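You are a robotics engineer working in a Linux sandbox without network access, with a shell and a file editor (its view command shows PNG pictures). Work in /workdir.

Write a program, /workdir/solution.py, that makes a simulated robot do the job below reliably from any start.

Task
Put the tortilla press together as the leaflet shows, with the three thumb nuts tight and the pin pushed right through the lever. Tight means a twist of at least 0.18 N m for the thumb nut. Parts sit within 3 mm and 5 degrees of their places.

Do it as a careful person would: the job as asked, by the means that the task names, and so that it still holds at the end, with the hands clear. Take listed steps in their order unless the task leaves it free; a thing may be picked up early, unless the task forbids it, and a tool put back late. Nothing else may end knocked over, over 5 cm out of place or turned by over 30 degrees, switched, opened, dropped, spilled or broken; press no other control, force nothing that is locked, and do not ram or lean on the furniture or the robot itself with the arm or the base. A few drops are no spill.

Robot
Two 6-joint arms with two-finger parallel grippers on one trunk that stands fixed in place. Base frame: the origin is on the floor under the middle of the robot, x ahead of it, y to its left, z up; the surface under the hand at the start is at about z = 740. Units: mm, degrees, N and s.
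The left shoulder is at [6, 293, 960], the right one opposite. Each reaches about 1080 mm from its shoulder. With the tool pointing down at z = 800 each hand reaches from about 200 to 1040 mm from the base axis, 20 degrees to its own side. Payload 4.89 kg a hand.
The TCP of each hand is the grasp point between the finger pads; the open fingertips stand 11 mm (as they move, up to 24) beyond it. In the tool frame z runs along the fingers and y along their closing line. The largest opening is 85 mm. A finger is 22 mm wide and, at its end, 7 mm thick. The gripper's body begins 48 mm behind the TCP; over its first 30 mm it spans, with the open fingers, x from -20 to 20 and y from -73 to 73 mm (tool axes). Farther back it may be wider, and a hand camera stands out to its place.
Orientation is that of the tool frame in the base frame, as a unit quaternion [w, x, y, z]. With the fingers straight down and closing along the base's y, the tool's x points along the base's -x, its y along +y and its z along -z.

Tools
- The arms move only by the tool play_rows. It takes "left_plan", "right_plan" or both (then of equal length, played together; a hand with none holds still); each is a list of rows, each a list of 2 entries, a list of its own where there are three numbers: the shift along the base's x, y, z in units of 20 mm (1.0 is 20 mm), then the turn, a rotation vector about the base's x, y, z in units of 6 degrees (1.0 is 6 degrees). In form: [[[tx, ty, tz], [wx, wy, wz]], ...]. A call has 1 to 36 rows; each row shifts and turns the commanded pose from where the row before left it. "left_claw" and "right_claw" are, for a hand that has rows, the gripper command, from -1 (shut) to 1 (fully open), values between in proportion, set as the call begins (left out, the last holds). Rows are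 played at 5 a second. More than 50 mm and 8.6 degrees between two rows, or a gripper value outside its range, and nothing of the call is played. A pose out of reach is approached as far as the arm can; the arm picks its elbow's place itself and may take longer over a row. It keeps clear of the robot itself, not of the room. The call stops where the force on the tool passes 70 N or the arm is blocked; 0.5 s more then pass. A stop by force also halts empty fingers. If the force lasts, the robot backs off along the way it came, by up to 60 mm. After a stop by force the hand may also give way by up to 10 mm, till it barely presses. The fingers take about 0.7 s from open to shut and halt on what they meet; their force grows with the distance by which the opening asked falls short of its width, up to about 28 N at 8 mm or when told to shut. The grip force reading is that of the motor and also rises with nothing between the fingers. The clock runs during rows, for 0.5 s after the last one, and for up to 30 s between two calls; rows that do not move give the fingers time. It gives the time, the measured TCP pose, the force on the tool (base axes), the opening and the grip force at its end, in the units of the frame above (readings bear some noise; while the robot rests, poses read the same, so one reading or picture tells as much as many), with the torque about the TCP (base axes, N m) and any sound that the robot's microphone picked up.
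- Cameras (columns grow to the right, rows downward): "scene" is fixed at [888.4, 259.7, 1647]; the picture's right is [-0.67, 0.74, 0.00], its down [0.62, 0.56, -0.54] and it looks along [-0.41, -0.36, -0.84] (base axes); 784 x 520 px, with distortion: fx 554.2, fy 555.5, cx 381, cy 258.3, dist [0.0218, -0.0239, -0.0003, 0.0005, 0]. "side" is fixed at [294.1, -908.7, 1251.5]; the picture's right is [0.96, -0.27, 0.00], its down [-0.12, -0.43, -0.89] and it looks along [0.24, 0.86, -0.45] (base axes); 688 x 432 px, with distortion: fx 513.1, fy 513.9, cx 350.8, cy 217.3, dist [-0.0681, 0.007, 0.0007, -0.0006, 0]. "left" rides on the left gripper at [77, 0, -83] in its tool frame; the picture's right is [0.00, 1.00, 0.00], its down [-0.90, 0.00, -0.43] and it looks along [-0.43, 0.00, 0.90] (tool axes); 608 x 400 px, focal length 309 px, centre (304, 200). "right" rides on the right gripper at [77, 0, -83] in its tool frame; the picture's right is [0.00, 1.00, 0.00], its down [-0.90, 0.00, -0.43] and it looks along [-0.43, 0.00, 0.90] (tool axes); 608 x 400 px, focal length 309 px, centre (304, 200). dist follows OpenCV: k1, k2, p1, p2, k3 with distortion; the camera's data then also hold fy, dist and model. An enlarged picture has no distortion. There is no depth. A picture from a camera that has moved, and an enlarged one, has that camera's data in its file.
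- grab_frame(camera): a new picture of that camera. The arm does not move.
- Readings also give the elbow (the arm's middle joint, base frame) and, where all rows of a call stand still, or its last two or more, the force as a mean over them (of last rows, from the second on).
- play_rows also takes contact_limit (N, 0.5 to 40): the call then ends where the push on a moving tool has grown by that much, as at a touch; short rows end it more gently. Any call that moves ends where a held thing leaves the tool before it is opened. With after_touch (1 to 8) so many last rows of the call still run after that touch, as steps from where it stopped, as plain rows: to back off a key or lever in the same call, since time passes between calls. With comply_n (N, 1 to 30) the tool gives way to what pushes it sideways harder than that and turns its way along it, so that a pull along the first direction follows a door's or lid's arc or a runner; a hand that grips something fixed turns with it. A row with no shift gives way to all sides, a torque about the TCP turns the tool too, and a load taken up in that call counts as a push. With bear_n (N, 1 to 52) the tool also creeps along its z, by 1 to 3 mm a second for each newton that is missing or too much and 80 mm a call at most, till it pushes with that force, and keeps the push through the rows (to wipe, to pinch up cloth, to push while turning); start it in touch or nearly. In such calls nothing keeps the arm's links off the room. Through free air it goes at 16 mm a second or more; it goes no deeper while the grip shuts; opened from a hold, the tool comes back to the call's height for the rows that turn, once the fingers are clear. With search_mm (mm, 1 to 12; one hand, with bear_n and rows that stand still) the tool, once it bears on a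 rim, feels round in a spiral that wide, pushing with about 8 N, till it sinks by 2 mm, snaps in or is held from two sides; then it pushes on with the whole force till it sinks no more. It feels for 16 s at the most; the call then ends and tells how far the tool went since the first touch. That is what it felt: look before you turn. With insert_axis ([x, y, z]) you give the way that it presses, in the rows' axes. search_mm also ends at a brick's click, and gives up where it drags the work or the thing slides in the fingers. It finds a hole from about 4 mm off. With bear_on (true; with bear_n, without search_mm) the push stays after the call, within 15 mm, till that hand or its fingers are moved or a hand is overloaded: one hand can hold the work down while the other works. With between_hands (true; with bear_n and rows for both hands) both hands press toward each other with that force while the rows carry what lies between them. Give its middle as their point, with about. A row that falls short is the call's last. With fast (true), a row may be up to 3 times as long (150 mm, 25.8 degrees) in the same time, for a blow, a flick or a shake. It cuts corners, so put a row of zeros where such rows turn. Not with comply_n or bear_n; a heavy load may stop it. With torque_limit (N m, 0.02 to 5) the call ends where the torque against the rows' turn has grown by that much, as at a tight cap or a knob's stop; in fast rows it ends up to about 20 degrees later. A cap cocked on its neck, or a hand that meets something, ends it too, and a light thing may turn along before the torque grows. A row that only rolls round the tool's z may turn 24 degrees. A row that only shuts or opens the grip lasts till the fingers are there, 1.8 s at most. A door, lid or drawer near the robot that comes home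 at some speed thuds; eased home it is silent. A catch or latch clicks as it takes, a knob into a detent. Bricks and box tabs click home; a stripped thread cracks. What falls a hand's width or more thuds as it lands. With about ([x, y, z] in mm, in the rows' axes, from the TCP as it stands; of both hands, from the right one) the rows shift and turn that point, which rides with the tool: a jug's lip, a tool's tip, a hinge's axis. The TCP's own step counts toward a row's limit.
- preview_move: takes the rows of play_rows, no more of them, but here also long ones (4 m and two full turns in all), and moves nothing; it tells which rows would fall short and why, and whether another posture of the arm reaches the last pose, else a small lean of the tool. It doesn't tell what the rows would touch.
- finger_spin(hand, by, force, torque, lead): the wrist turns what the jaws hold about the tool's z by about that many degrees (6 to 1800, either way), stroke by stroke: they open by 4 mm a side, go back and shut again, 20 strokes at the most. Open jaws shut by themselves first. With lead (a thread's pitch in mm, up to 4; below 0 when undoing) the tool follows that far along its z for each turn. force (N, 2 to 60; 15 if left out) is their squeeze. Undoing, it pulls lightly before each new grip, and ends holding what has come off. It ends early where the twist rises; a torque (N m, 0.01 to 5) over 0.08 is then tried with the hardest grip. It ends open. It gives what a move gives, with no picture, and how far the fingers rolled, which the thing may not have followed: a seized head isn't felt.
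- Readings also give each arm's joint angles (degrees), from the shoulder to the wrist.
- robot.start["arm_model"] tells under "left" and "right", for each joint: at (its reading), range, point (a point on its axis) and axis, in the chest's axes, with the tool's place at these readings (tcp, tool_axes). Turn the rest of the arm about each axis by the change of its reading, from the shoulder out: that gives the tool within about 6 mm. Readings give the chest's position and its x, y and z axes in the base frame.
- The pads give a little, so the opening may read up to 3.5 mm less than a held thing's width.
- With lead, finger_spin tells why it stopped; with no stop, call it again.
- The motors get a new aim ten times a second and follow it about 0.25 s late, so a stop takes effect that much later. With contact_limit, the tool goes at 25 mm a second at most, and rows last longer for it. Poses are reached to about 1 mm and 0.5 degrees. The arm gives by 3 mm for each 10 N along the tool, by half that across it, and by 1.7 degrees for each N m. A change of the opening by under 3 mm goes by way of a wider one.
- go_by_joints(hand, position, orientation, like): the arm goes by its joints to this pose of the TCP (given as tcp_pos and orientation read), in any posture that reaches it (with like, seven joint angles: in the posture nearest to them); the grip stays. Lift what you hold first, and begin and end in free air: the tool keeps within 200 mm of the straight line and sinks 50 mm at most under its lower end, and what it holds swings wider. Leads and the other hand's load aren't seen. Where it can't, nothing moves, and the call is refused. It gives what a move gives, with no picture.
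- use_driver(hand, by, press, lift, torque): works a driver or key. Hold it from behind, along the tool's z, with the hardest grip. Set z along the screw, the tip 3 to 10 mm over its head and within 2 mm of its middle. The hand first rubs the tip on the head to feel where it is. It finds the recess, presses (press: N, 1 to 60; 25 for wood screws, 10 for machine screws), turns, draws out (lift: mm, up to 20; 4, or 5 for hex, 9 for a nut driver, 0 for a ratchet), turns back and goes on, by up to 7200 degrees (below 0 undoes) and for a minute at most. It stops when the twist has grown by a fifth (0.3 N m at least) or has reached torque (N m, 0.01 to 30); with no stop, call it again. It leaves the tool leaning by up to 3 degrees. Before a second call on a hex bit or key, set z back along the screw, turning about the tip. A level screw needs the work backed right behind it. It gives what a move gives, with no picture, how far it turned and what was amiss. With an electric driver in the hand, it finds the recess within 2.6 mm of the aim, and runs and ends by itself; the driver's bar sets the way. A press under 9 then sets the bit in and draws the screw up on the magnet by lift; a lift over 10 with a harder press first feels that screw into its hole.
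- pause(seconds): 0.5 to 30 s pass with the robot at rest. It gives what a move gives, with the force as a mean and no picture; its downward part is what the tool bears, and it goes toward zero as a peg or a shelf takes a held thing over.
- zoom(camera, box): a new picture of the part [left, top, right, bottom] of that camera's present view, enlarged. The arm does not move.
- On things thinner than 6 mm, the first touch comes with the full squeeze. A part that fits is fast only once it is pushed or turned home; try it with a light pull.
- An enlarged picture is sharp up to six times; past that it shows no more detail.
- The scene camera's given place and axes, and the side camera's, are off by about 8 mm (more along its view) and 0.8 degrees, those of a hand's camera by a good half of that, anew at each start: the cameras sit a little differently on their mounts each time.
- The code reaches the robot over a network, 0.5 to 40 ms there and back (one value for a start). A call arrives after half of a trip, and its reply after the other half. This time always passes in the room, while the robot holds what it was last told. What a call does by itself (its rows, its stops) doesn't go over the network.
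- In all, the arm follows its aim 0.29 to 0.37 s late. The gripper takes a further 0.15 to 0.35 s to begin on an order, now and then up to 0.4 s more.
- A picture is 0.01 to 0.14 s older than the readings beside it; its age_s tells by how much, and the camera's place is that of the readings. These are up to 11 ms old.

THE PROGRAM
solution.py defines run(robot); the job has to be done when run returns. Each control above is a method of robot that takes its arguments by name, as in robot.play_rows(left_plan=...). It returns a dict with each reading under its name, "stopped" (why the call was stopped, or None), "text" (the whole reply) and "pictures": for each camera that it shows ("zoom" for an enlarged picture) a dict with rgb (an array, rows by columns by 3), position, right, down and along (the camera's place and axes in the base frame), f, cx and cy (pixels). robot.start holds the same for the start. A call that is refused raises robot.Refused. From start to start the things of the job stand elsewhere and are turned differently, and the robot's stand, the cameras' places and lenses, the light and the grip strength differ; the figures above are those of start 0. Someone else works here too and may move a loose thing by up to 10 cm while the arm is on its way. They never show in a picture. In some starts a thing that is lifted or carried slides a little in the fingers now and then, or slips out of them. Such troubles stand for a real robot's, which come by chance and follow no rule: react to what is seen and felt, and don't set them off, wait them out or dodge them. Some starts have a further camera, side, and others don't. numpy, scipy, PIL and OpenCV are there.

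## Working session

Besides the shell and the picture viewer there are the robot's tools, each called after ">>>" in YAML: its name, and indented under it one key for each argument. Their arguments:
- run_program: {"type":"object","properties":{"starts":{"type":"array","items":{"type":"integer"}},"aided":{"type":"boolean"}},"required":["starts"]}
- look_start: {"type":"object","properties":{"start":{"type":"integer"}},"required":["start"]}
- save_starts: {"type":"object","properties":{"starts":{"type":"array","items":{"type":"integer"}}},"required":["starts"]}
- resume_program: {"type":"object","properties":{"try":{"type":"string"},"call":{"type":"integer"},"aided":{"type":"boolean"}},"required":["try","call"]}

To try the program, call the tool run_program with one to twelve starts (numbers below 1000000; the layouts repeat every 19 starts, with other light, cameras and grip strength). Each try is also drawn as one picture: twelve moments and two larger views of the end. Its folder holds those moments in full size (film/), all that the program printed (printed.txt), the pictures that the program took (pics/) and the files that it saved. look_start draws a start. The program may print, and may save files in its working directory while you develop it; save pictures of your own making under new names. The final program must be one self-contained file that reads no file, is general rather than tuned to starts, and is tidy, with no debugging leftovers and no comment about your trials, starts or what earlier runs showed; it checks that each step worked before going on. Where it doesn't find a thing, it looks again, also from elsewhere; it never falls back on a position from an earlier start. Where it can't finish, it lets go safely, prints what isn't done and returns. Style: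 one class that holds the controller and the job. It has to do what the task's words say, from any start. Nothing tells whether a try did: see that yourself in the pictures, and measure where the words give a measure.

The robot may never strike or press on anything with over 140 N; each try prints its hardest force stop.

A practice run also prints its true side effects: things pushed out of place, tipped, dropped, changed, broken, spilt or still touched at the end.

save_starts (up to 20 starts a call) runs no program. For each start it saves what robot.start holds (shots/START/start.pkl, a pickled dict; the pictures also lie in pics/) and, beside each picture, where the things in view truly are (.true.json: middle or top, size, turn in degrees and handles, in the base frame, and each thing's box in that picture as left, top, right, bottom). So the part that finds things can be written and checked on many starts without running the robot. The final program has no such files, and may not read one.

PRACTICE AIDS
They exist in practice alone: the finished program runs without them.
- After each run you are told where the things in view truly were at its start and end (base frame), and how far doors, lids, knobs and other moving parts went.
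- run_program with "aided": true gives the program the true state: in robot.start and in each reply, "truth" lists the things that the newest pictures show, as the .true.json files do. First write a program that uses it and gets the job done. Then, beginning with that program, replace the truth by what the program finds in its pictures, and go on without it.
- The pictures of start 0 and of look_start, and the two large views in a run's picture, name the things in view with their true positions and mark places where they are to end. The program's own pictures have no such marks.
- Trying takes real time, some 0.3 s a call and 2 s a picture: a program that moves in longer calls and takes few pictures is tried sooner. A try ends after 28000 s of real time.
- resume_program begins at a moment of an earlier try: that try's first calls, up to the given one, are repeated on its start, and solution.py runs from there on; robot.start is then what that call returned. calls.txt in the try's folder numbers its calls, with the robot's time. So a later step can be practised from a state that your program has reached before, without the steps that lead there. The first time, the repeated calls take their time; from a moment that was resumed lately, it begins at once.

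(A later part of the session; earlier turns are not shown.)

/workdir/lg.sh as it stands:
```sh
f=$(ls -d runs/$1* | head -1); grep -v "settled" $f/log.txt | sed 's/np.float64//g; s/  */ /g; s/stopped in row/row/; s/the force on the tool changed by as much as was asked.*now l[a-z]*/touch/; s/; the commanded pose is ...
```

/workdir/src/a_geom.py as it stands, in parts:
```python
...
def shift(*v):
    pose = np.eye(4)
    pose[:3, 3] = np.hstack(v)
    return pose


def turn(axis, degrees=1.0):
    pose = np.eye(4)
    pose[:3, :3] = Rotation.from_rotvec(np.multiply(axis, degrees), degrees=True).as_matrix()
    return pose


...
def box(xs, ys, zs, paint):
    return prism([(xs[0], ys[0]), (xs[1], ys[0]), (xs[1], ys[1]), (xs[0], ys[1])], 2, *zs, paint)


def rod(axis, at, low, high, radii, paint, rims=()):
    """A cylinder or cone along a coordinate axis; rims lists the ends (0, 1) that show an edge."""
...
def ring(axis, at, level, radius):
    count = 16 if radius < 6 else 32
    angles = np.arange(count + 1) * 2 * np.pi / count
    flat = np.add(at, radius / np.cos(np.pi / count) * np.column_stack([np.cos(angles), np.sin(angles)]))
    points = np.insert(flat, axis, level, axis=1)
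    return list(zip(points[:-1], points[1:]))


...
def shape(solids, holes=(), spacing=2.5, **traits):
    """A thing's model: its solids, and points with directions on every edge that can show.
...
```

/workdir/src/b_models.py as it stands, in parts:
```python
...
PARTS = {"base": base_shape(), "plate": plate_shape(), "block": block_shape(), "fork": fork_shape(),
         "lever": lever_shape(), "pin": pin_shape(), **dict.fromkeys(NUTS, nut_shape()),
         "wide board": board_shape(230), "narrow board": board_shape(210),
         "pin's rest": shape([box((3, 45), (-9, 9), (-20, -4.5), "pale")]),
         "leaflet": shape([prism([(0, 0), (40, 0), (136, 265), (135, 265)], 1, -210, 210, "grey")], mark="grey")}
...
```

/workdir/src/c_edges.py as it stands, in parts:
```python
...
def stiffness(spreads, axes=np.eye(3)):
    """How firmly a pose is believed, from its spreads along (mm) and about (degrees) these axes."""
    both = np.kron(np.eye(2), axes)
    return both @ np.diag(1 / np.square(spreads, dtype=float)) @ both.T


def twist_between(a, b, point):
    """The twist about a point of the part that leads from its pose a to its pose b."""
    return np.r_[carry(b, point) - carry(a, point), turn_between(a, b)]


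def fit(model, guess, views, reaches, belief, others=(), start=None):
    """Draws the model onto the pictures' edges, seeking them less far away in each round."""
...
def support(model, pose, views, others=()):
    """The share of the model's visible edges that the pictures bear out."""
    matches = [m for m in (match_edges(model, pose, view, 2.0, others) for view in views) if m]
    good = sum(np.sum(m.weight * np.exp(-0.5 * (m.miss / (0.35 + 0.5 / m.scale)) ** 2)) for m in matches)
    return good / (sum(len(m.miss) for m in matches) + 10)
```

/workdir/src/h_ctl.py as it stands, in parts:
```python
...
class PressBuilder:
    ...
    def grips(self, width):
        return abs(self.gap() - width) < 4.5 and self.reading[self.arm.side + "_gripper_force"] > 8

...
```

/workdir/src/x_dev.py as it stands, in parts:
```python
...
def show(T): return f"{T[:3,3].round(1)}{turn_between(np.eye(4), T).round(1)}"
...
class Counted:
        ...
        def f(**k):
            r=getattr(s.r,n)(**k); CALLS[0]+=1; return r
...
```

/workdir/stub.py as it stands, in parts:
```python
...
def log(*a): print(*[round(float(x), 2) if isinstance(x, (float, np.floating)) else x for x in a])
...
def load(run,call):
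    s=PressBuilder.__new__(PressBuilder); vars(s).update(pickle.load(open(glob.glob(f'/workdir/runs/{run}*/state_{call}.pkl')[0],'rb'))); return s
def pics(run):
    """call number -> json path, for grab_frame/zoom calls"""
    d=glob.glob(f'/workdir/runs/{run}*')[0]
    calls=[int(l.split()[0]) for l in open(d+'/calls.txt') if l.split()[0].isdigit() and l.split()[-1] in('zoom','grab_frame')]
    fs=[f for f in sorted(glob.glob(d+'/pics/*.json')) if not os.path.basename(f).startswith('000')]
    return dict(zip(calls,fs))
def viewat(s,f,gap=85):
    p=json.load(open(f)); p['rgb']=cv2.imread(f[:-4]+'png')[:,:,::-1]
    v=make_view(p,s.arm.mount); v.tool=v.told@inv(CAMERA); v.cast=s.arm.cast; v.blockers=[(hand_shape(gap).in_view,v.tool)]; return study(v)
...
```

View /workdir/view/a.png

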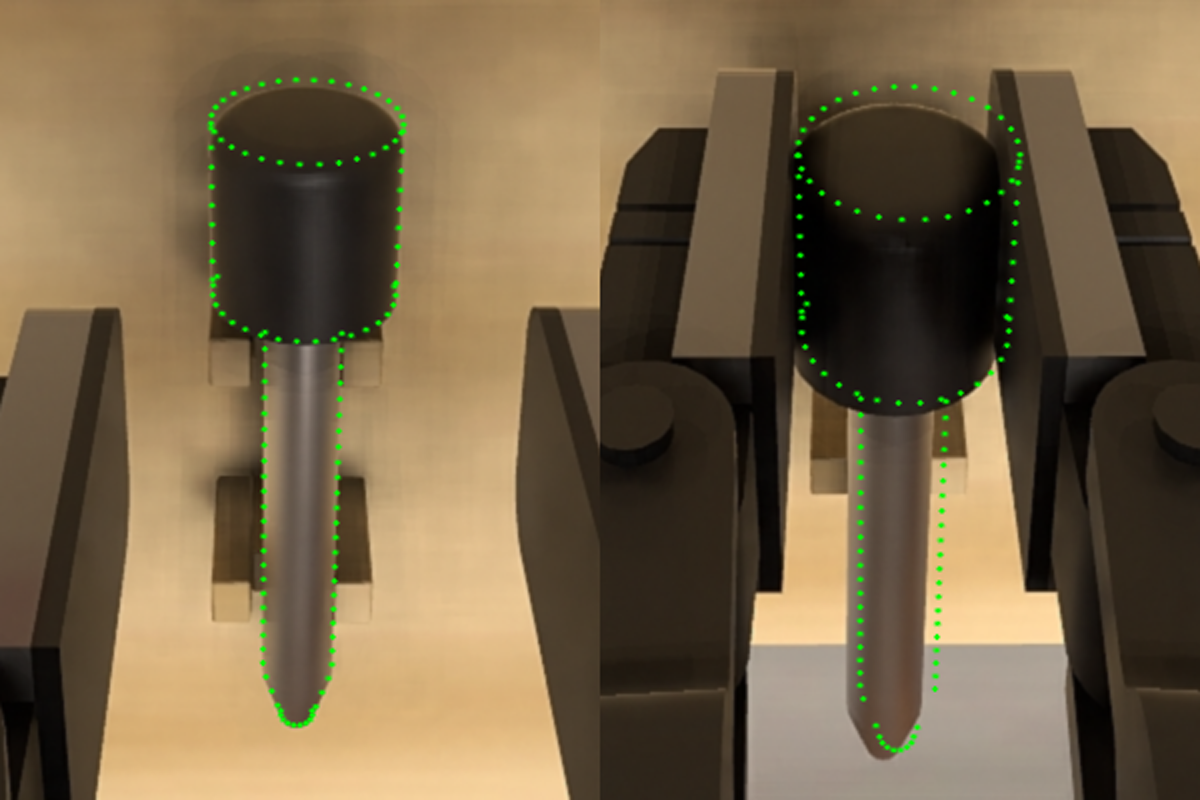

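```bash
cd /workdir && cat > ds.py <<'E'
exec(open('stub.py').read())
import re
def parse(txt):
    a,b=re.findall(r'\[([-\d\. ]+)\]',txt)[:2]; return shift(np.array(a.split(),float))@turn(np.array(b.split(),float))
def dataset(key,pat='025'):
    out=[]
    for d in sorted(glob.glob(f'/workdir/runs/{pat}*')):
        run=os.path.basename(d); P=pics(run); s=load(run,min(int(f.split('_')[-1][:-4]) for f in glob.glob(d+'/state_*')))
        L=open(d+'/log.txt').read().split('\n'); last=None
        for l in L:
            m=re.match(r'\[(\d+)\]\s+(find|before) (.*?) [\[\d]',l)
            if not m or key not in m[3]: continue
            k=int(m[1])
            if m[2]=='find': last=(k,parse(l[m.end()-1:]))
            elif last and k-last[0]<6 and last[1][2,3]<775:
                ks=[c for c in P if c<=last[0]][-2:]+[k]; best=None
                for arm in s.arms:
                    s.arm=arm; vs=[viewat(s,P[c],g) for c,g in zip(ks,(85,85,PARTS[m[3]].grips[0][2]+12))]
                    v=support(PARTS[m[3]],last[1],vs[:2])
                    if best is None or v>best[0]: best=(v,vs)
                for v in best[1]: del v.paints,v.edges
                out.append((last[1],best[1]))
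    return out
def optimise(make,p,data,steps=(0.4,0.2,0.1)):
    w=stiffness([3]*6); poses=[T for T,_ in data]
    def score(p):
        M=make(**p); Ts=[fit(M,T,vs,(1.5,1),w) for T,(_,vs) in zip(poses,data)]
        return np.mean([support(M,T,vs) for T,(_,vs) in zip(Ts,data)]),Ts
    best,poses=score(p); print(best,flush=True)
    for st in steps:
        for k in p:
            for d in (st,-st):
                while True:
                    q={**p,k:round(p[k]+d,2)}; v,Ts=score(q)
                    if v>best+1e-4: best,p,poses=v,q,Ts
                    else: break
        print(round(best,3),p,flush=True)
    M=make(**p)
    for T,(_,vs) in zip(poses,data): print(show(T),'2v',twist_between(T,fit(M,T,vs[:2],(1.5,1,1),w),M.middle).round(1),'1v',twist_between(T,fit(M,T,vs[2:],(1.5,1,1),w),M.middle).round(1))
    return p
E
cat > t16.py <<'E'
exec(open('ds.py').read())
def make(back=-19.5,ch=1.5,rb=8.0,r=9.4,rs=4,cone=51.7,end=58.4,re_=1.9):
    return shape([rod(0,(0,0),back,back+ch,(rb,r),"black",[0]),rod(0,(0,0),back+ch,0,r,"black",[1]),rod(0,(0,0),0,cone,rs,"steel"),rod(0,(0,0),cone,end,(rs,re_),"steel",[1])],spacing=1.5)
D=dataset('pin'); print(len(D))
optimise(make,dict(back=-19.5,ch=1.5,rb=8.0,r=9.4,rs=4,cone=51.7,end=58.4,re_=1.9),D)
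E
cat > t17.py <<'E'
exec(open('ds.py').read())
def make(r=13.3,a=.55,low=-3.5,rl=13.3,rb=8,rh=3.3,bot=-8.5,rc=13.6):
    angles = np.arange(49) * np.pi / 24
    o=lambda r:(r + a * np.cos(12 * angles))[:, None] * np.column_stack([np.cos(angles), np.sin(angles)])
    rims=[np.insert(o(rl),2,low,axis=1),np.insert(o(r),2,8.5,axis=1)]
    return shape([rod(2,(0,0),low,8.5,rc,"brass"),rod(2,(0,0),bot,low,rb,"brass",[0])],[list(zip(rim, rim[1:])) for rim in rims] + [ring(2, (0, 0), z, rh) for z in (bot, 8.5)])
D=dataset('nut')[::2]; print(len(D))
optimise(make,dict(r=13.3,a=.55,low=-3.5,rl=13.3,rb=8,rh=3.3,bot=-8.5,rc=13.6),D)
E
python3 t16.py > t16.out 2>&1 & python3 t17.py > t17.out 2>&1; wait; cat t16.out t17.out | sed 's/  */ /g'
```

```text
9
0.6874683252461282
0.724 {'back': -19.9, 'ch': 1.5, 'rb': 7.2, 'r': 9.4, 'rs': 4, 'cone': 52.1, 'end': 58.4, 're_': 1.9}
0.729 {'back': -20.1, 'ch': 1.3, 'rb': 7.0, 'r': 9.4, 'rs': 4, 'cone': 52.1, 'end': 58.4, 're_': 1.9}
0.73 {'back': -20.1, 'ch': 1.3, 'rb': 7.0, 'r': 9.4, 'rs': 4, 'cone': 52.0, 'end': 58.5, 're_': 1.9}
[ 544. -270. 766.3][-3.7 -3.3 83.9] 2v [ 0. -0. -0.2 -0.1 -0.2 0. ] 1v [ 0. -0.2 0.6 -0.1 0.5 -0. ]
[ 686.7 -224.8 766.4][-1.4 -1.2 94.1] 2v [ 0. -0.1 -0.2 -0.3 0.4 -0.1] 1v [ 0.1 -0. 0.4 -0.1 0.3 0. ]
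[ 690.6 -201.4 766.2][-2.2 -1.8 90. ] 2v [ 0.1 -0.1 -0.2 -0.2 -0.2 -0.1] 1v [ 0. 0.2 -0. 0.1 0. -0. ]
[ 541.9 -249.8 766.5][-0.9 -1. 90.5] 2v [ 0.2 -0. -0.4 -0.2 -0.4 -0.1] 1v [-0. -0.4 0.7 -0.4 0. -0.1]
[ 631.4 -207.8 766.5][-1.9 -1.4 93.3] 2v [ 0.1 -0. -0.3 -0.2 -0.1 -0. ] 1v [-0. -0.1 0.2 0. -0.4 -0. ]
[ 653. -314.1 765.7][ 0.1 -1.2 93.6] 2v [0. 0. 0. 0. 0. 0.] 1v [0. 0. 0. 0. 0. 0.]
[ 593.7 -244.4 765.8][-7.3 -6.9 90.4] 2v [-0. -0. -0. -0.1 0.3 -0.1] 1v [ 0.2 0.5 0.8 0.1 0.6 -0.1]
[ 691.1 -302.3 766. ][-6.7 -6.5 89.8] 2v [-0.1 -0. 0. -0. -0. -0.1] 1v [ 0.2 -0.1 1. -0. 0.5 -0. ]
[ 658.6 -246.1 766. ][-1.2 -1.5 86.7] 2v [ 0.2 -0.1 -0.5 -0.5 -1.8 -0.1] 1v [-0. -0.1 0.5 -0.3 0.3 -0.1]
21
0.7595463003436265
0.789 {'r': 12.9, 'a': 0.55, 'low': -3.9, 'rl': 13.3, 'rb': 8.4, 'rh': 3.3, 'bot': -8.5, 'rc': 14.0}
0.789 {'r': 12.9, 'a': 0.55, 'low': -3.7, 'rl': 13.3, 'rb': 8.4, 'rh': 3.3, 'bot': -8.5, 'rc': 14.0}
0.795 {'r': 13.0, 'a': 0.55, 'low': -3.7, 'rl': 13.3, 'rb': 8.4, 'rh': 3.4, 'bot': -8.5, 'rc': 13.9}
[ 517.7 -321.6 756.3][-0.2 -0.2 9.9] 2v [ 0.1 -0. -0.1 0.1 0. 0. ] 1v [-0.4 -0. 0.6 0.1 0.4 0.2]
[ 420.1 -250.4 756.6][ 0.1 0.3 -123.3] 2v [ 0. 0. 0.1 -0.1 0. 0. ] 1v [-0.3 -0.1 0.5 -0.2 0.1 -0. ]
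[ 516.6 -151.3 756.9][ 0.2 0.2 21. ] 2v [-0. -0. -0.1 0.2 -0. 0.1] 1v [-0.1 0. 0.4 -0.6 0.3 -0. ]
[ 647.5 -255.3 756.5][-0.4 0.3 5.7] 2v [-0. -0.1 0. 0.1 -0. -0. ] 1v [-0.1 0.1 0.1 0.1 0.2 0.1]
[ 482. -176.6 749.6][-10.1 -6. 113.6] 2v [-0.1 0.1 0.3 0.2 -0.1 -0. ] 1v [ 0.1 -0.1 0. -0.2 -0.3 0.3]
[ 497.2 -189.1 756.6][ -0.2 0.2 -165.3] 2v [-0.1 0. -0.1 -0.1 -0.1 -0. ] 1v [-0.1 -0.1 0.4 -0. 0.3 -0. ]
[ 411.9 -291.5 757.5][ -0.2 0.2 107.5] 2v [ 0.2 -0.2 -0.4 0.6 -0.3 -0. ] 1v [-0.1 0. 0.1 -0. 0.3 0.1]
[ 666.9 -216.3 757.2][ 0.1 -0. -141. ] 2v [-0. -0.1 -0.1 -0.2 0.1 -0.2] 1v [-0.1 -0.2 0.5 0.1 0.3 0.2]
[ 492.7 -168.5 757.2][-0. -0. 34.] 2v [-0.1 0. -0. 0.1 0.2 -0.1] 1v [-0.1 -0.3 0.6 0.3 0.7 0.2]
[ 492.8 -168.2 757.4][ -0.5 0.5 134.8] 2v [ 0. 0.1 -0.1 0. -0.4 0. ] 1v [-0.2 -0.2 0.4 0.8 0.7 0.5]
[ 492.6 -166.6 757.2][ 0.3 0.2 -100.2] 2v [ 0. 0.1 0.1 -0.1 -0.2 0.1] 1v [-0.2 -0.2 0.2 0.3 0.5 0.2]
[ 490.6 -167.6 757.8][-0.7 -0.3 5.2] 2v [-0.1 0.1 -0.1 0.2 0.3 0. ] 1v [ 0.3 -0.1 -0.1 0.7 0.9 0.4]
[ 490.4 -166.7 757.5][ -0. 0.4 124.2] 2v [-0. 0. -0.1 -0.1 -0. -0.1] 1v [-0.1 -0.2 0.4 0.2 0.4 0.3]
[640.5 208. 756.9][ 0.4 0.3 84.5] 2v [-0. -0.1 -0.2 -0.1 0. 0. ] 1v [ 0.2 0.1 -0. -0.2 -0.3 -0.2]
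[ 522. -130. 757.2][ -0.4 0.5 127.6] 2v [ 0. -0. -0. 0.2 -0. -0.1] 1v [ 0.1 0.1 -0.2 0. 0.1 -0. ]
[ 508.5 -338.9 756.6][ 1.3 1.9 92.6] 2v [0. 0. 0. 0. 0. 0.] 1v [0. 0. 0. 0. 0. 0.]
[ 460.8 -200.5 757.2][ 0.1 0.7 102.3] 2v [ 0. 0. -0. -0.1 -0.1 0. ] 1v [-0. 0. 0.1 0.3 0.1 0.1]
[ 372.8 -284.6 749.3][ -0.3 -0.5 -134.8] 2v [-0. 0.1 -0.2 0.4 0.1 0. ] 1v [ 0. -0.1 0.6 0.2 0.3 -0.4]
[ 516.5 -328. 757.6][ -0.5 -0.8 -166.9] 2v [ 0.9 -0.2 -1.1 0.6 -0.9 -0.1] 1v [ 0.2 0.2 -0.4 0.2 0.2 -0. ]
[ 598. -310.4 756.3][ 0.2 0.4 161.5] 2v [ 0. -0. 0.1 0.2 0. 0.1] 1v [-0.4 0.2 0.5 -0. 0.1 -0.1]
[ 599.7 -293.6 756.4][ 0.3 -0.7 -174.7] 2v [ 0. -0. 0.2 0.4 0.2 -0. ] 1v [-0.4 0.2 0. 0.3 0.6 -0. ]
```

```bash
cd /workdir && X="base \[|before|spin|seek|grip " W=170 sh lg.sh 025_start53 | sed -n '/ROUND pin 1/,$p' | head -64; echo; X="press \[|base \[|before|spin|stop |ROUND" W=150 sh lg.sh 025_start49 | sed -n '/find third nut/,$p' | head -24
```

```text
[557] ROUND pin 1 right
[561] press [640.1 -62.4 740.3][-0. -0. -3.3] [0.72 0.46 0.43 0.31 0.3 ] moved [ 0.3 -0.06 0.06]
[565] find pin [ 653. -314.1 765.7][ 0.1 -1.2 93.6] [(0.74)] merit 0.74 off 3.58
[565] misses pin along [-227.08 -227.3 ] across 151.78 
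[565] grasp pin slant 0.0 askew 0.0 dislike 0.0 yaw 93.57
[578] press [641. -62.5 740.3][-0. -0. -3.5] [0.66 0.46 0.36 0.37 0.36] moved [ 0.65 -0.14 -0.17]
[585] stop row 27 (right hand): the force on the tool changed by as much as was asked; the commanded pose now [ 526.73 -111.55 847.71] [-0.4, 1.4, -3.2] 19.0
[585] pushed pin lacking 15.41 [-0.4, 1.4, -3.2] [-0.06, 0.03, 0.05]
[586] remedy {'comply_n': 2} lacking 13.27 [-1.1, -3.9, -3.3] []
[587] stop row 5 (right hand): touch [ 525.73 -105.15 847.81] [-3.1, 2.1, -4.3] 19.0
[587] pushed pin lacking 9.08 [-3.1, 2.1, -4.3] [-0.06, 0.06, 0.12]
[588] stop row 8 (right hand): it sank and bears again, or is held from two sides; the commanded pose is now t [523.03 -79.25 846.11] [-0.6, -1.5, -2.9] 19.0
[588] remedy {'search_mm': 3} lacking -16.69 [-0.6, -1.5, -2.9] ['the right tool went since the first touch: [-2.7, 25.3, -1.9]', 'row 8 (right hand): it sank and bears a
[589] pushed pin lacking -3.08 [-2.9, 0.8, -1.3] [-0.02, 0.08, 0.18]
[591] ROUND pin 2 right
[595] press [640.2 -62.1 740.3][-0. -0. -3.4] [0.25 0.21 0.27 0.25 0.19] moved [-0.11 0.29 -0.03]
[607] press [638.2 -55.4 740.3][ 0. -0. -6.9] [0.64 0.43 0.46 0.3 0.3 ] moved [-0.58 -0.33 0.17]
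[611] find pin [521.3 -73.6 835.3][-3.7 -0.1 84.3] [(0.42), (0.38)] merit 0.4 off 12.98
[623] find pin [525.3 -80.6 824.5][ 5.3 16.1 77.9] [(0.57), (0.38)] merit 0.49 off 3.68
[623] misses pin along [-15.12 -15.5 ] across 10.2 
[623] grasp pin slant 8.33 askew 0.0 dislike 0.0 yaw 79.42
[629] set down pin [514.5 101.7 768.8][-0. -0. 60.5] slant 20.29
[632] stop row 13 (right hand): the force on the tool changed by as much as was asked; the commanded pose now [505.02 88.1 854.15] [-1.4, -0.9, -9.0] 18.8
[632] TROUBLE the hand met something on its way down
[633] set down pin [547.3 108.7 761.5][-0. -0. 30.6] slant 48.22
[635] stop row 3 (right hand): touch [489.12 78.54 838.88] [-1.1, -1.3, -5.7] 20.1
[635] TROUBLE the hand met something on its way down
[636] stop row 2 (right hand): touch [488.32 78.64 839.08] [-1.9, -0.6, -6.0] 0.0
[636] TROUBLE the pin slipped out of the fingers
[636] ROUND lever 3 right
[637] stop row 3 (right hand): the held thing left the tool [489.12 78.94 863.48] [0.7, -0.2, 0.4] 0.0
[637] TROUBLE the arm was stopped on its way
[639] ROUND lever 4 right
[643] press [637.8 -55.7 740.3][ 0. -0. -6.9] [0.04 0.05 0.05 0.05 0.04] moved [ 0.17 -0.34 0.04]
[655] press [631.2 79.7 740.3][ 0. -0. -38.4] [0.34 0.34 0.3 0.29 0.24] moved [-0.12 -0.39 -0.1 ]
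[659] press [620.6 66.6 740.3][ -0. -0. -37.8] [0.2 0.21 0.16 0.18 0.17] moved [-0.15 -0.44 -0.19]
[684] press [633.7 78.3 741.1][ -0. -0. -37.9] [0.28 0.41 0.28 0.23 0.2 ] moved [ 3.67 -3.34 -0.21]
[688] press [631.9 78.3 741.1][ 0. 0. 141.8] [0.23 0.21 0.24 0.18 0.2 ] moved [ 0.22 -0.08 -0.03]
[692] press [631.7 78.4 741.1][ -0. 0. 141.9] [0.23 0.21 0.24 0.18 0.19] moved [ 0.01 0.05 -0.01]
[692] TROUBLE the base can't be found
[692] ROUND lever 5 left
[696] press [637.6 -55.4 741.1][-0. 0. -6.9] [0.05 0.06 0.05 0.07 0.05] moved [-0.05 -0.1 -0.02]
[708] press [635.8 77.9 741.1][ 0. -0. -38.3] [0.35 0.42 0.32 0.25 0.24] moved [ 3.64 -3.64 -0.14]
[712] press [635.9 77.9 741.1][ 0. -0. -38.3] [0.36 0.42 0.32 0.26 0.23] moved [ 3.74 -3.6 -0.12]
[737] press [632.4 80. 740.3][ 0. 0. -38.7] [0.32 0.34 0.26 0.25 0.24] moved [-0.18 -0.49 -0.13]
[741] press [636.8 77.9 740.3][ 0. 0. -38.4] [0.25 0.27 0.2 0.22 0.25] moved [ 3.95 -3.1 -0.02]
[745] press [632.9 79.2 740.3][ -0. -0. -38.6] [0.34 0.33 0.25 0.26 0.25] moved [-0.21 -0.46 -0.2 ]
[745] TROUBLE the base can't be found
[745] ROUND lever 6 right
[749] press [637.4 -55.3 740.3][ 0. -0. -7.] [0.05 0.05 0.05 0.06 0.04] moved [-0.22 0.01 -0.09]
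[761] press [632.5 80. 740.3][ 0. -0. -38.5] [0.33 0.31 0.29 0.25 0.27] moved [ 0. -0.38 -0.02]
[765] press [632.7 80.2 740.3][ 0. -0. -38.6] [0.32 0.32 0.28 0.25 0.26] moved [-0.07 -0.26 -0.08]
[790] press [632.6 80.1 741.1][ 0. -0. -38.5] [0.34 0.33 0.28 0.25 0.23] moved [ 0.14 0.1 -0.01]
[794] press [631.4 77.7 741.1][ 0. 0. 142.7] [0.21 0.19 0.23 0.23 0.2 ] moved [-3.01 -3.84 0.15]
[798] press [630.5 80.3 741.1][ 0. 0. 143.] [0.23 0.21 0.24 0.2 0.21] moved [ 0.08 -0.06 0.02]
[798] TROUBLE the base can't be found
[798] ROUND lever 7 left
[802] press [637.6 -55.4 741.1][ 0. -0. -6.9] [0.05 0.05 0.04 0.06 0.04] moved [-0.11 -0.1 0. ]
[814] press [631.9 80.3 741.1][ 0. -0. -38.4] [0.38 0.39 0.33 0.31 0.26] moved [-0.17 -0.37 -0.13]
[818] press [613.1 71.8 741.1][ -0. 0. -34.5] [0.14 0.16 0.12 0.17 0.16] moved [2.8 4.22 0.01]
[843] press [631.1 79.8 740.3][ 0. -0. -38.4] [0.33 0.34 0.29 0.28 0.23] moved [-0.01 -0.23 -0.22]
[847] press [631.1 78.3 740.3][ 0. 0. -38.1] [0.35 0.35 0.3 0.29 0.26] moved [0.54 0.3 0.14]
[851] press [632.9 78.4 740.3][ -0. -0. -38.6] [0.39 0.34 0.32 0.32 0.25] moved [ 0.07 -0.34 0.03]
[851] TROUBLE the base can't be found

[414] find third nut [ 493.2 -169.3 757.3][ -1.1 1.7 -30.3] [(0.82), (0.52)] merit 0.74 off 2.67
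[414] misses third nut along [33.93 33.93] across 432.76 
[414] grasp third nut slant 0.0 askew 0.0 dislike 0.0 yaw 14.67
[422] grip third nut 0.77 0.77 [-0.8 -0.1 0.1 -0.1 0.8 0.1] [-0.8 -0.1 0.1 -0.3 1.4 -0.1]
[422] set down third nut [ 493.2 -169.3 757.8][ -0. 0. -176.6] slant 0.72
[436] find third nut [ 492.6 -168.5 756.8][ 0.5 2. 33.7] [(0.84), (0.53)] merit 0.76 off 2.42
[436] misses third nut along [34.44 34.44] across 432.59 
[436] grasp third nut slant 0.0 askew 0.0 dislike 0.0 yaw 18.73
[444] grip third nut 0.71 0.8 [-0.7 -0.1 -0.5 -0. -0.2 -0. ] [-0.9 -0. -0.6 0.1 1.2 0. ]
[444] set down third nut [ 492.6 -168.5 757.3][ -0. -0. -117.] slant 1.15
[458] find third nut [ 491.9 -168.8 757.1][ 1.5 1.1 93.1] [(0.82), (0.51)] merit 0.76 off 0.92
[458] misses third nut along [34.06 34.06] across 433.3 
[458] grasp third nut slant 0.0 askew 0.0 dislike 0.0 yaw 18.15
[465] grip third nut 0.8 0.8 [-0.8 -0. -0.1 -0. 0.3 -0. ] [-0.8 -0. -0.1 0. 0.5 -0.1]
[465] set down third nut [ 491.9 -168.8 757.7][ -0.4 0.3 -45. ] slant 0.0
[479] find third nut [ 492.6 -168. 757. ][ 2. 1.5 135.7] [(0.8), (0.51)] merit 0.73 off 0.86
[479] misses third nut along [34.18 34.18] across 432.06 
[479] grasp third nut slant 0.0 askew 0.0 dislike 0.0 yaw 0.67
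[486] grip third nut 0.78 0.8 [-1.1 0. -0.1 -0. 0.4 -0. ] [-1.2 0. 0. -0.2 1.2 -0.2]
[486] set down third nut [ 492.6 -168. 757.5][ 0. 0. -10.2] slant 0.59
[500] find third nut [ 492.5 -167.2 757.4][ -2.6 0.7 -158.4] [(0.78), (0.5)] merit 0.69 off 1.03
[500] misses third nut along [33.83 33.83] across 431.69 
[500] grasp third nut slant 0.0 askew 0.0 dislike 0.0 yaw 6.63
[507] grip third nut 0.8 0.8 [-0.8 0. 0.2 -0. 0.7 0.1] [-1.1 0. 0.7 0. 1. 0.2]
```

```bash
cd /workdir && cat > t18.py <<'E'
exec(open('ds.py').read())
def make(a=-123,b=59,w=10.9,h=10.9,r=8.1,R=10.7,end=123.5,re_=5,c1=72,c2=104,c3=116):
    solids = [box((a, b), (-w, w), (-h, h), "light"), rod(0, (0, 0), b, c1, r, "red"),
              rod(0, (0, 0), c1, c2, (r, R), "red"), rod(0, (0, 0), c2, c3, R, "red"),
              rod(0, (0, 0), c3, end, (R, re_), "red", [1])]
    return shape(solids,[ring(1, (-112, 0), y, 4.8) for y in (-w, w)])
D=dataset('lever'); print(len(D))
optimise(make,dict(a=-123,b=59,w=10.9,h=10.9,r=8.1,R=10.7,end=123.5,re_=5),D,(0.2,0.1))
E
python3 t18.py | sed 's/  */ /g'; W=140; export W; X="base \[|spin|seek|stop " sh lg.sh 025_start42 | sed -n '/ROUND block 1/,/TROUBLE/p' | cut -c1-130; X="base \[|spin|seek|stop " sh lg.sh 025_start51 | sed -n '/ROUND first nut 1/,/TROUBLE/p'; X="base \[|spin|stop |press" sh lg.sh 025_start41 | sed -n '/ROUND third nut 1/,/tighten/p'
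```

```text
12
0.7891688384554274
0.801 {'a': -123.2, 'b': 58.8, 'w': 10.9, 'h': 10.9, 'r': 7.7, 'R': 10.5, 'end': 123.7, 're_': 5}
0.804 {'a': -123.2, 'b': 58.8, 'w': 10.9, 'h': 11.0, 'r': 7.8, 'R': 10.6, 'end': 123.8, 're_': 5}
[ 495.9 -371.7 759. ][ 0.1 -0.4 -6. ] 2v [-0. -0. -0. -0. 0. 0.] 1v [-0.9 0.2 0.4 1. -0.9 -0. ]
[ 657.5 -333.4 759.5][-0.2 -0.2 4.2] 2v [ 0. 0. 0. -0. 0. 0.] 1v [-0.9 0.1 -0. 1.1 -1. -0.1]
[ 652.9 -307.5 758.9][-0.1 -0.2 0.1] 2v [ 0. -0. 0. 0.1 -0. -0. ] 1v [-0.6 0.3 -0.4 0.7 -1. -0.1]
[ 428.1 -361.7 759.2][179.8 8.4 0.4] 2v [-0. 0. -0. -0.1 0. 0. ] 1v [-1.2 -0.1 0.6 1.2 -0.7 -0.1]
[ 598.7 -315.5 759.2][-0.4 -0.2 3.4] 2v [ 0. -0. -0.1 0.1 0. -0. ] 1v [-0.5 0.3 0.1 1.2 -0.9 -0.1]
[ 555.9 -439.7 759.8][ -0.1 -0.1 167.3] 2v [0. 0. 0. 0. 0. 0.] 1v [0. 0. 0. 0. 0. 0.]
[ 570.6 -418.5 755.3][-173.4 -46.5 -3.4] 2v [-0.1 0. 0. -0.2 -0.1 0. ] 1v [-0.1 -0.3 0.5 -0.5 -0.1 0. ]
[ 653.3 -408.3 759.3][ 0. -0.2 -0.1] 2v [-0. -0. -0. -0. 0. -0.] 1v [-0.6 0.2 0.2 1.2 -0.8 -0. ]
[ 652. -399.4 758.3][89.7 0.2 0.7] 2v [-0.1 0. 0. -0.1 -0. 0. ] 1v [ 0.6 -0.1 -1.1 0.1 -0.8 -0. ]
[ 675.9 -350.7 758.9][ 0.3 -0.4 -27.6] 2v [ 0. 0. -0.1 -0.2 0.1 0. ] 1v [ 0.4 -0.4 -1.1 0.1 -0.9 0. ]
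[709.6 130.7 759.2][ 0.3 -0.2 -3.4] 2v [ 0. 0. -0. -0.1 0. 0. ] 1v [-0.7 -0.3 0.4 -0.6 -0.5 0.1]
[ 598.5 -355.3 758.7][-0.1 -0.3 -1.6] 2v [-0. -0. -0. 0. 0. -0.] 1v [ 0.1 0.1 -0.2 0.6 -0.7 -0.1]
[82] ROUND block 1 left
[86] press [628.1 42.8 741.5][-0. -0. 3.9] [0.77 0.35 0.41 0.53 0.5 ] moved [-0.25 0. -0.13]
[90] find block [745.1 262.1 755.3][-0.1 -0.2 0.3] [(0.92), (0.73)] merit 0.91 off 1.47
[90] misses block along [32.94 32.93 32.93] across 214.02 
[90] grasp block slant 0.0 askew 0.0 dislike 0.0 yaw -89.67
[93] before block 0.87 [-0.32 1.07 1.06 -0.21 0.07 -0.06]
[98] grip block 0.84 0.87 [ 0.9 -0. -1. -0.1 -0.6 0.1] [ 1.3 -0.2 -1.7 -0.1 -0.2 -0.1]
[102] grip block 0.85 0.85 [ 0.2 -0.1 -0.5 -0.1 0.3 -0.1] [ 0.4 -0.1 -0.7 -0.1 0.5 -0.2]
[103] press [627.9 42.8 741.5][-0. -0. 4.] [0.43 0.29 0.42 0.38 0.29] moved [-0.28 0.11 0.18]
[105] pushed block lacking 27.11 [-0.7, -0.3, 1.5] [-0.03, -0.02, -0.01]
[106] remedy {'comply_n': 2} lacking 26.63 [-2.1, 0.5, 6.0] []
[107] pushed block lacking 26.79 [-3.8, 1.5, 0.7] [0.05, 0.06, 0.03]
[108] remedy {'search_mm': 3} lacking 2.26 [-1.7, 2.3, 0.3] ['the left tool went since the first touch: [-2.0, 0.9, -24.7]', 'row 
[109] pushed block lacking 2.26 [0.4, 0.4, 1.6] [-0.02, 0.04, 0.0]
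[110] remedy {'comply_n': 2} lacking 2.23 [0.0, 0.4, 4.5] []
[111] pushed block lacking 2.26 [0.7, -0.1, 1.9] [-0.02, 0.05, 0.01]
[112] TROUBLE the block doesn't go home
[121] ROUND first nut 1 left
[126] press [571.7 19.7 740. ][-0. -0. 1.8] [0.68 0.39 0.42 0.4 0.41] moved [-0.92 0.22 0.05]
[130] find first nut [ 518.9 -248.3 756.6][ 0.5 2.4 -9.2] [(0.82), (0.53)] merit 0.86 off 3.35
[130] misses first nut along [50.59 50.59] across 318.81 
[130] grasp first nut slant 0.0 askew 0.0 dislike 0.0 yaw 5.79
[133] before first nut 0.76 [ 0.79 0.52 -1.48 -0.6 1.45 -0.21]
[137] grip first nut 0.8 0.82 [-0.9 0. 0.2 0. 0.8 0. ] [-1.2 -0. 0.6 0.1 1.2 -0.1]
[141] grip first nut 0.61 0.75 [ 1. 0.1 0.3 -0.1 -0.1 -0.1] [ 0. -0.1 2.3 0.1 0.6 -0.3]
[142] press [571.2 19.9 740. ][-0. -0. 1.5] [0.69 0.45 0.43 0.39 0.43] moved [-0.32 0.1 -0.18]
[146] pushed first nut lacking 3.2 [0.7, 0.3, -1.1] [-0.03, -0.06, -0.01]
[147] remedy {'comply_n': 2} lacking 3.21 [0.0, -3.2, 4.1] []
[148] pushed first nut lacking 3.21 [-0.1, 0.0, -0.1] [-0.03, -0.04, 0.02]
[149] remedy {'search_mm': 3} lacking 3.21 [1.6, 0.2, -0.1] ['the right tool went since the first touch: [0.0, 0.0, 0.0]', 'row 8 (right han
[150] pushed first nut lacking 3.21 [0.1, -1.1, 0.4] [0.03, -0.04, -0.05]
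[151] remedy {'comply_n': 2} lacking 3.21 [-0.4, -0.3, 4.5] []
[152] pushed first nut lacking 3.21 [0.8, 0.1, 1.2] [-0.02, -0.01, 0.02]
[153] TROUBLE the first nut doesn't go home
[494] ROUND third nut 1 right
[519] seek third nut []
[519] TROUBLE the third nut can't be found
[519] ROUND third nut 2 left
[544] seek third nut [(0.54, [471.0, -224.0, 755.0], 91), (0.53, [471.0, -225.0, 754.0], 91)]
[548] find third nut [ 471.5 -224. 754.4][-13.3 -90.1 10. ] [(0.77), (0.55)] merit 0.77 off 1.09
[552] misses third nut along [27.81 45.08] across 227.86 
[552] grasp third nut slant 45.91 askew 45.0 dislike 6.43 yaw -2.22
[555] before third nut 0.81 [ 0.99 0.12 -0.33 -0.63 -1.95 0.3 ]
[561] grip third nut 0.6 0.63 [-0.1 -0.1 0.1 -0. -0.2 0.2] [-0.6 -0. 0.4 0.1 -2.9 0.4]
[561] set down third nut [ 546.1 -203.5 760.8][ 0. 0. -74.9] slant 44.92
[567] ROUND third nut 3 right
[576] find third nut [ 545.9 -204. 756.5][ 1.9 2.4 134. ] [(0.8), (0.52)] merit 0.84 off 4.49
[576] misses third nut along [34.26 34.26] across 179.35 
[576] grasp third nut slant 0.0 askew 0.0 dislike 0.0 yaw 59.02
[579] before third nut 0.79 [-0.06 0.42 -0.71 -1.89 0.97 0.64]
[584] grip third nut 0.79 0.8 [-0.6 0.2 -0. 0. 0.6 -0.1] [-0.7 0.4 0.1 0.3 1.4 -0.1]
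[588] grip third nut 0.8 0.8 [-0. 0.1 0. 0.1 0.4 -0.1] [ 0.1 0.1 -0.1 0.4 0.9 -0.1]
[591] pushed third nut lacking 0.81 [0.1, 0.3, 0.0] [0.01, 0.04, 0.02]
[593] ROUND third nut 4 right
[602] find third nut [580. -28.5 791.6][-0.9 1.9 2.6] [(0.8), (0.48)] merit 0.84 off 0.37
[602] misses third nut along [-0.76 -0.76] across 0.6 [[0.5, -0.3, 0.8], [0.5, -0.3, 0.8]]
[602] tighten third nut yaw -60 1.49 height 0.76
```

```bash
cd /workdir && cat > t19.py <<'E'
import glob,re,sys,numpy as np,collections
np.set_printoptions(suppress=True,precision=1)
S=collections.defaultdict(list)
for f in sorted(glob.glob(f'runs/{sys.argv[1]}*/log.txt')):
    prev=None
    for l in open(f):
        m=re.match(r'\[(\d+)\]\s+grip (.*?) ([\d.]+) ([\d.]+) \[(.*?)\] \[(.*?)\]',l)
        if 'grasp' in l: prev=None
        if m:
            t=np.array(m[6].split(),float); n=m[2].split()[-1]
            if float(m[4])-float(m[3])>0.12 and (n!='pin' or prev) or np.abs(t).max()>5: print(f[9:16],m[1],n,'first' if not prev else 'later',m[3],m[4],t)
            elif not prev: S[n].append(t)
            prev=1
for n in S: print(n,len(S[n]),np.mean(S[n],0),np.std(S[n],0))
E
python3 t19.py 025;  X="base \[|spin|seek|press|grip |before|ROUND" sh lg.sh 025_start62 | sed -n '/nut is no longer/,/first nut lacking/p;/lever slipped/,$p' | cut -c1-125 | head -60
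```

```text
start45 136 nut first 0.51 0.83 [-1.1  0.2 -0.7 -0.5  1.4  0.1]
start51 103 block later 0.24 0.85 [ 0.2 -0.1  6.2  0.2  0.6 -0.1]
start51 141 nut later 0.61 0.75 [ 0.  -0.1  2.3  0.1  0.6 -0.3]
start51 154 nut later 0.3 0.75 [ 0.2 -0.1  3.6  0.3  1.3 -0.2]
start53 629 pin first 0.32 0.57 [ 1.7 -0.2  4.9 -0.1 20.3 -1. ]
start53 629 pin later 0.57 0.56 [ 2.3 -0.3  4.3 -0.1 20.1 -0.9]
start53 633 pin later 0.31 0.6 [-14.3  -0.1  50.8   0.1  27.9   0.3]
start53 633 pin later 0.6 0.58 [-5.2 -0.2 43.7 -0.  32.9  0. ]
start57 323 nut later 0.21 0.58 [-1.3 -0.1  5.4  0.1 -0.2 -0. ]
start57 447 nut first 0.64 0.8 [-1.7 -0.2  0.5  0.1  1.2 -0.3]
plate 10 [ 0.7  0.1 -1.2 -0.2 -0.2  0.1] [0.7 0.2 0.3 0.3 0.4 0.2]
block 12 [ 0.7  0.  -1.1 -0.1 -0.1 -0. ] [0.3 0.2 0.3 0.2 0.1 0.2]
nut 39 [-0.7 -0.   0.2 -0.   1.2  0. ] [0.5 0.2 0.4 0.3 0.7 0.2]
fork 14 [ 0.3 -0.1 -1.1 -0.   0.2 -0. ] [0.4 0.2 0.4 0.1 0.2 0.2]
lever 12 [ 0.4 -0.1 -1.2 -0.  -1.7 -0.1] [0.7 0.2 0.7 0.1 0.7 0.1]
pin 9 [-3.4 -0.2  1.  -0.  -0.9  0.2] [0.6 0.3 0.4 0.  1.2 0.5]
[150] TROUBLE the first nut is no longer where it was
[161] find block [810. -53.9 786.6][ 0.3 -0.8 -1.9] [(0.82), (0.59)] merit 0.83 off 0.82
[161] misses block along [0.27 0.28 0.28] across 0.56 [[0.5, -0.3, -0.3], [0.2, -0.3, -0.3], [0.4, -0.4, -0.3]]
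[169] find first nut [ 483.3 -290.9 743.7][103.7 0.2 145.7] [(0.0), (0.0), (0.5)] merit 0.32 off 58.01
[169] misses first nut along [57.76 69.2 ] across 418.33 
[170] TROUBLE the first nut can't be gripped where it lies
[178] find block [808.7 -53.7 788. ][-0.3 -0.6 -1.9] [(0.88), (0.66)] merit 0.86 off 0.24
[178] misses block along [0.12 0.12 0.12] across 0.63 [[0.4, -0.5, -0.1], [0.4, -0.5, -0.1], [0.4, -0.5, -0.1]]
[187] find first nut [ 517.3 -328. 756.4][ -0.8 2.6 -166.1] [(0.13), (0.22), (0.81)] merit 0.81 off 51.86
[187] misses first nut along [50.87 50.87] across 408.23 
[187] grasp first nut slant 0.0 askew 0.0 dislike 0.0 yaw 28.9
[202] stop row 8 (right hand): touch [819.48 -53.59 826.03] [-0.6, -0.2, 1.8] 27.4
[202] pushed first nut lacking 0.14 [-0.6, -0.2, 1.8] [0.04, -0.01, -0.02]
[651] TROUBLE the lever slipped out of the fingers
[652] stop row 1 (right hand): the held thing left the tool [ 648.19 -408.71 888.32] [0.2, 0.9, -0.4] 0.1
[652] TROUBLE the arm was stopped on its way
[661] find lever [ 651.8 -399.4 758.5][88.9 0.2 0.9] [(0.2), (0.23), (0.8)] merit 0.79 off 115.01
[661] misses lever along [81.09 61.09 70.23] across 368.28 
[661] grasp lever slant 1.2 askew 90.0 dislike 12.45 yaw 0.66
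[668] set down lever [ 670.8 -360.2 775.3][140.6 -38.5 -11.6] slant 55.0
[683] find lever [ 675.8 -350.5 758.9][ 0.5 -0.2 -27.6] [(0.47), (0.49), (0.84)] merit 0.83 off 20.1
[683] misses lever along [70.07 69.88 69.87] across 301.37 
[683] grasp lever slant 0.53 askew 0.0 dislike 0.8 yaw -27.64
[700] stop row 18 (right hand): the force on the tool changed by as much as was asked; the commanded pose now [729.73 -51.9 8
[700] pushed lever lacking 3.42 [1.5, -0.4, 0.8] [-0.03, 0.0, -0.01]
[701] remedy {'comply_n': 2} lacking 3.14 [-0.8, 0.1, 4.5] []
[702] stop row 3 (right hand): touch [729.63 -51.6 847.57] [-0.4, -0.7, 0.8] 21.8
[702] pushed lever lacking 2.86 [-0.4, -0.7, 0.8] [0.02, 0.02, 0.01]
[703] remedy {'search_mm': 3} lacking 2.92 [-1.9, 1.4, 3.7] ['the right tool went since the first touch: [2.8, 1.3, -0.4]']
[704] stop row 3 (right hand): touch [732.73 -50.7 847.17] [-1.3, 0.2, 2.1] 21.8
[704] pushed lever lacking 3.02 [-1.3, 0.2, 2.1] [0.04, -0.02, 0.0]
[705] remedy {'comply_n': 2} lacking 3.19 [0.3, -0.3, 4.4] []
[706] stop row 4 (right hand): touch [732.73 -51.6 847.17] [-0.5, 0.8, 1.2] 21.8
[706] pushed lever lacking 3.02 [-0.5, 0.8, 1.2] [-0.03, -0.01, -0.02]
[707] TROUBLE the lever doesn't go home
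[708] set down lever [710.4 130.8 760.7][-0. 0. -3.7] slant 0.4
[725] find lever [709.4 130.8 759.1][ 0.4 -0. -3.4] [(0.86), (0.78)] merit 0.85 off 2.68
[725] misses lever along [69.6 69.6 69.63] across 183.59 
[725] grasp lever slant 0.0 askew 0.0 dislike 0.0 yaw -3.35
[739] stop row 19 (right hand): the force on the tool changed by as much as was asked; the commanded pose now [700.54 -50.07 
[739] pushed lever lacking 0.79 [-0.1, 0.0, 1.0] [-0.03, -0.04, 0.01]
[749] find lever [705.9 -50.2 828.5][ 0. 0.1 -2.2] [(0.84), (0.78)] merit 0.77 off 1.34
[749] misses lever along [0.23 0.23 0.26] across 0.42 [[0.3, 0.2, -0.2], [0.2, 0.2, -0.2], [0.3, 0.3, -0.3]]
[757] find pin [ 691.1 -302.3 765.8][-1.1 -1.3 90. ] [(0.76)] merit 0.72 off 3.08
[757] misses pin along [-228.12 -228.14] across 124.17 
[757] grasp pin slant 0.0 askew 0.0 dislike 0.0 yaw 89.96
[773] pushed pin lacking -2.95 [0.0, -3.2, -2.5] [-0.07, 0.03, 0.0]
[783] find pin [593. -70.5 826.6][-1.7 1.1 89.9] [(0.59), (0.37)] merit 0.49 off 4.3
[783] misses pin along [-0.26 -0.29] across 3.86 [[-0.2, -0.3, -2.7], [-1.3, -0.3, -3.6]]
[783] grasp pin slant 1.78 askew 0.0 dislike 0.0 yaw 89.89
[789] stop row 3 (right hand): touch [593.14 -83.76 843.19] [0.9, -1.1, 0.7] 18.8
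[789] pushed pin lacking 0.5 [0.9, -1.1, 0.7] [0.01, 0.04, -0.07]
[799] find pin [592.9 -69.8 827.8][-2.2 2.1 90.9] [(0.61), (0.29)] merit 0.47 off 1.44
[799] misses pin along [0.62 0.54] across 3.52 [[-0.3, 0.6, -1.5], [-2.0, 0.5, -2.9]]
[799] grasp pin slant 46.01 askew 15.0 dislike 3.48 yaw 80.25
[805] stop row 3 (right hand): touch [607.6 -88.37 842.31] [-0.2, -1.1, -0.1] 19.1
[805] pushed pin lacking 0.12 [-0.2, -1.1, -0.1] [0.01, -0.02, 0.0]
[816] find pin [593.3 -70.2 827.2][-1.6 1.5 90.9] [(0.59), (0.34)] merit 0.46 off 0.23
[816] misses pin along [-0.1 -0.17] across 3.48 [[0.1, -0.1, -2.1], [-1.5, -0.2, -3.1]]
[816] grasp pin slant 1.97 askew 0.0 dislike 0.8 yaw 90.92
```

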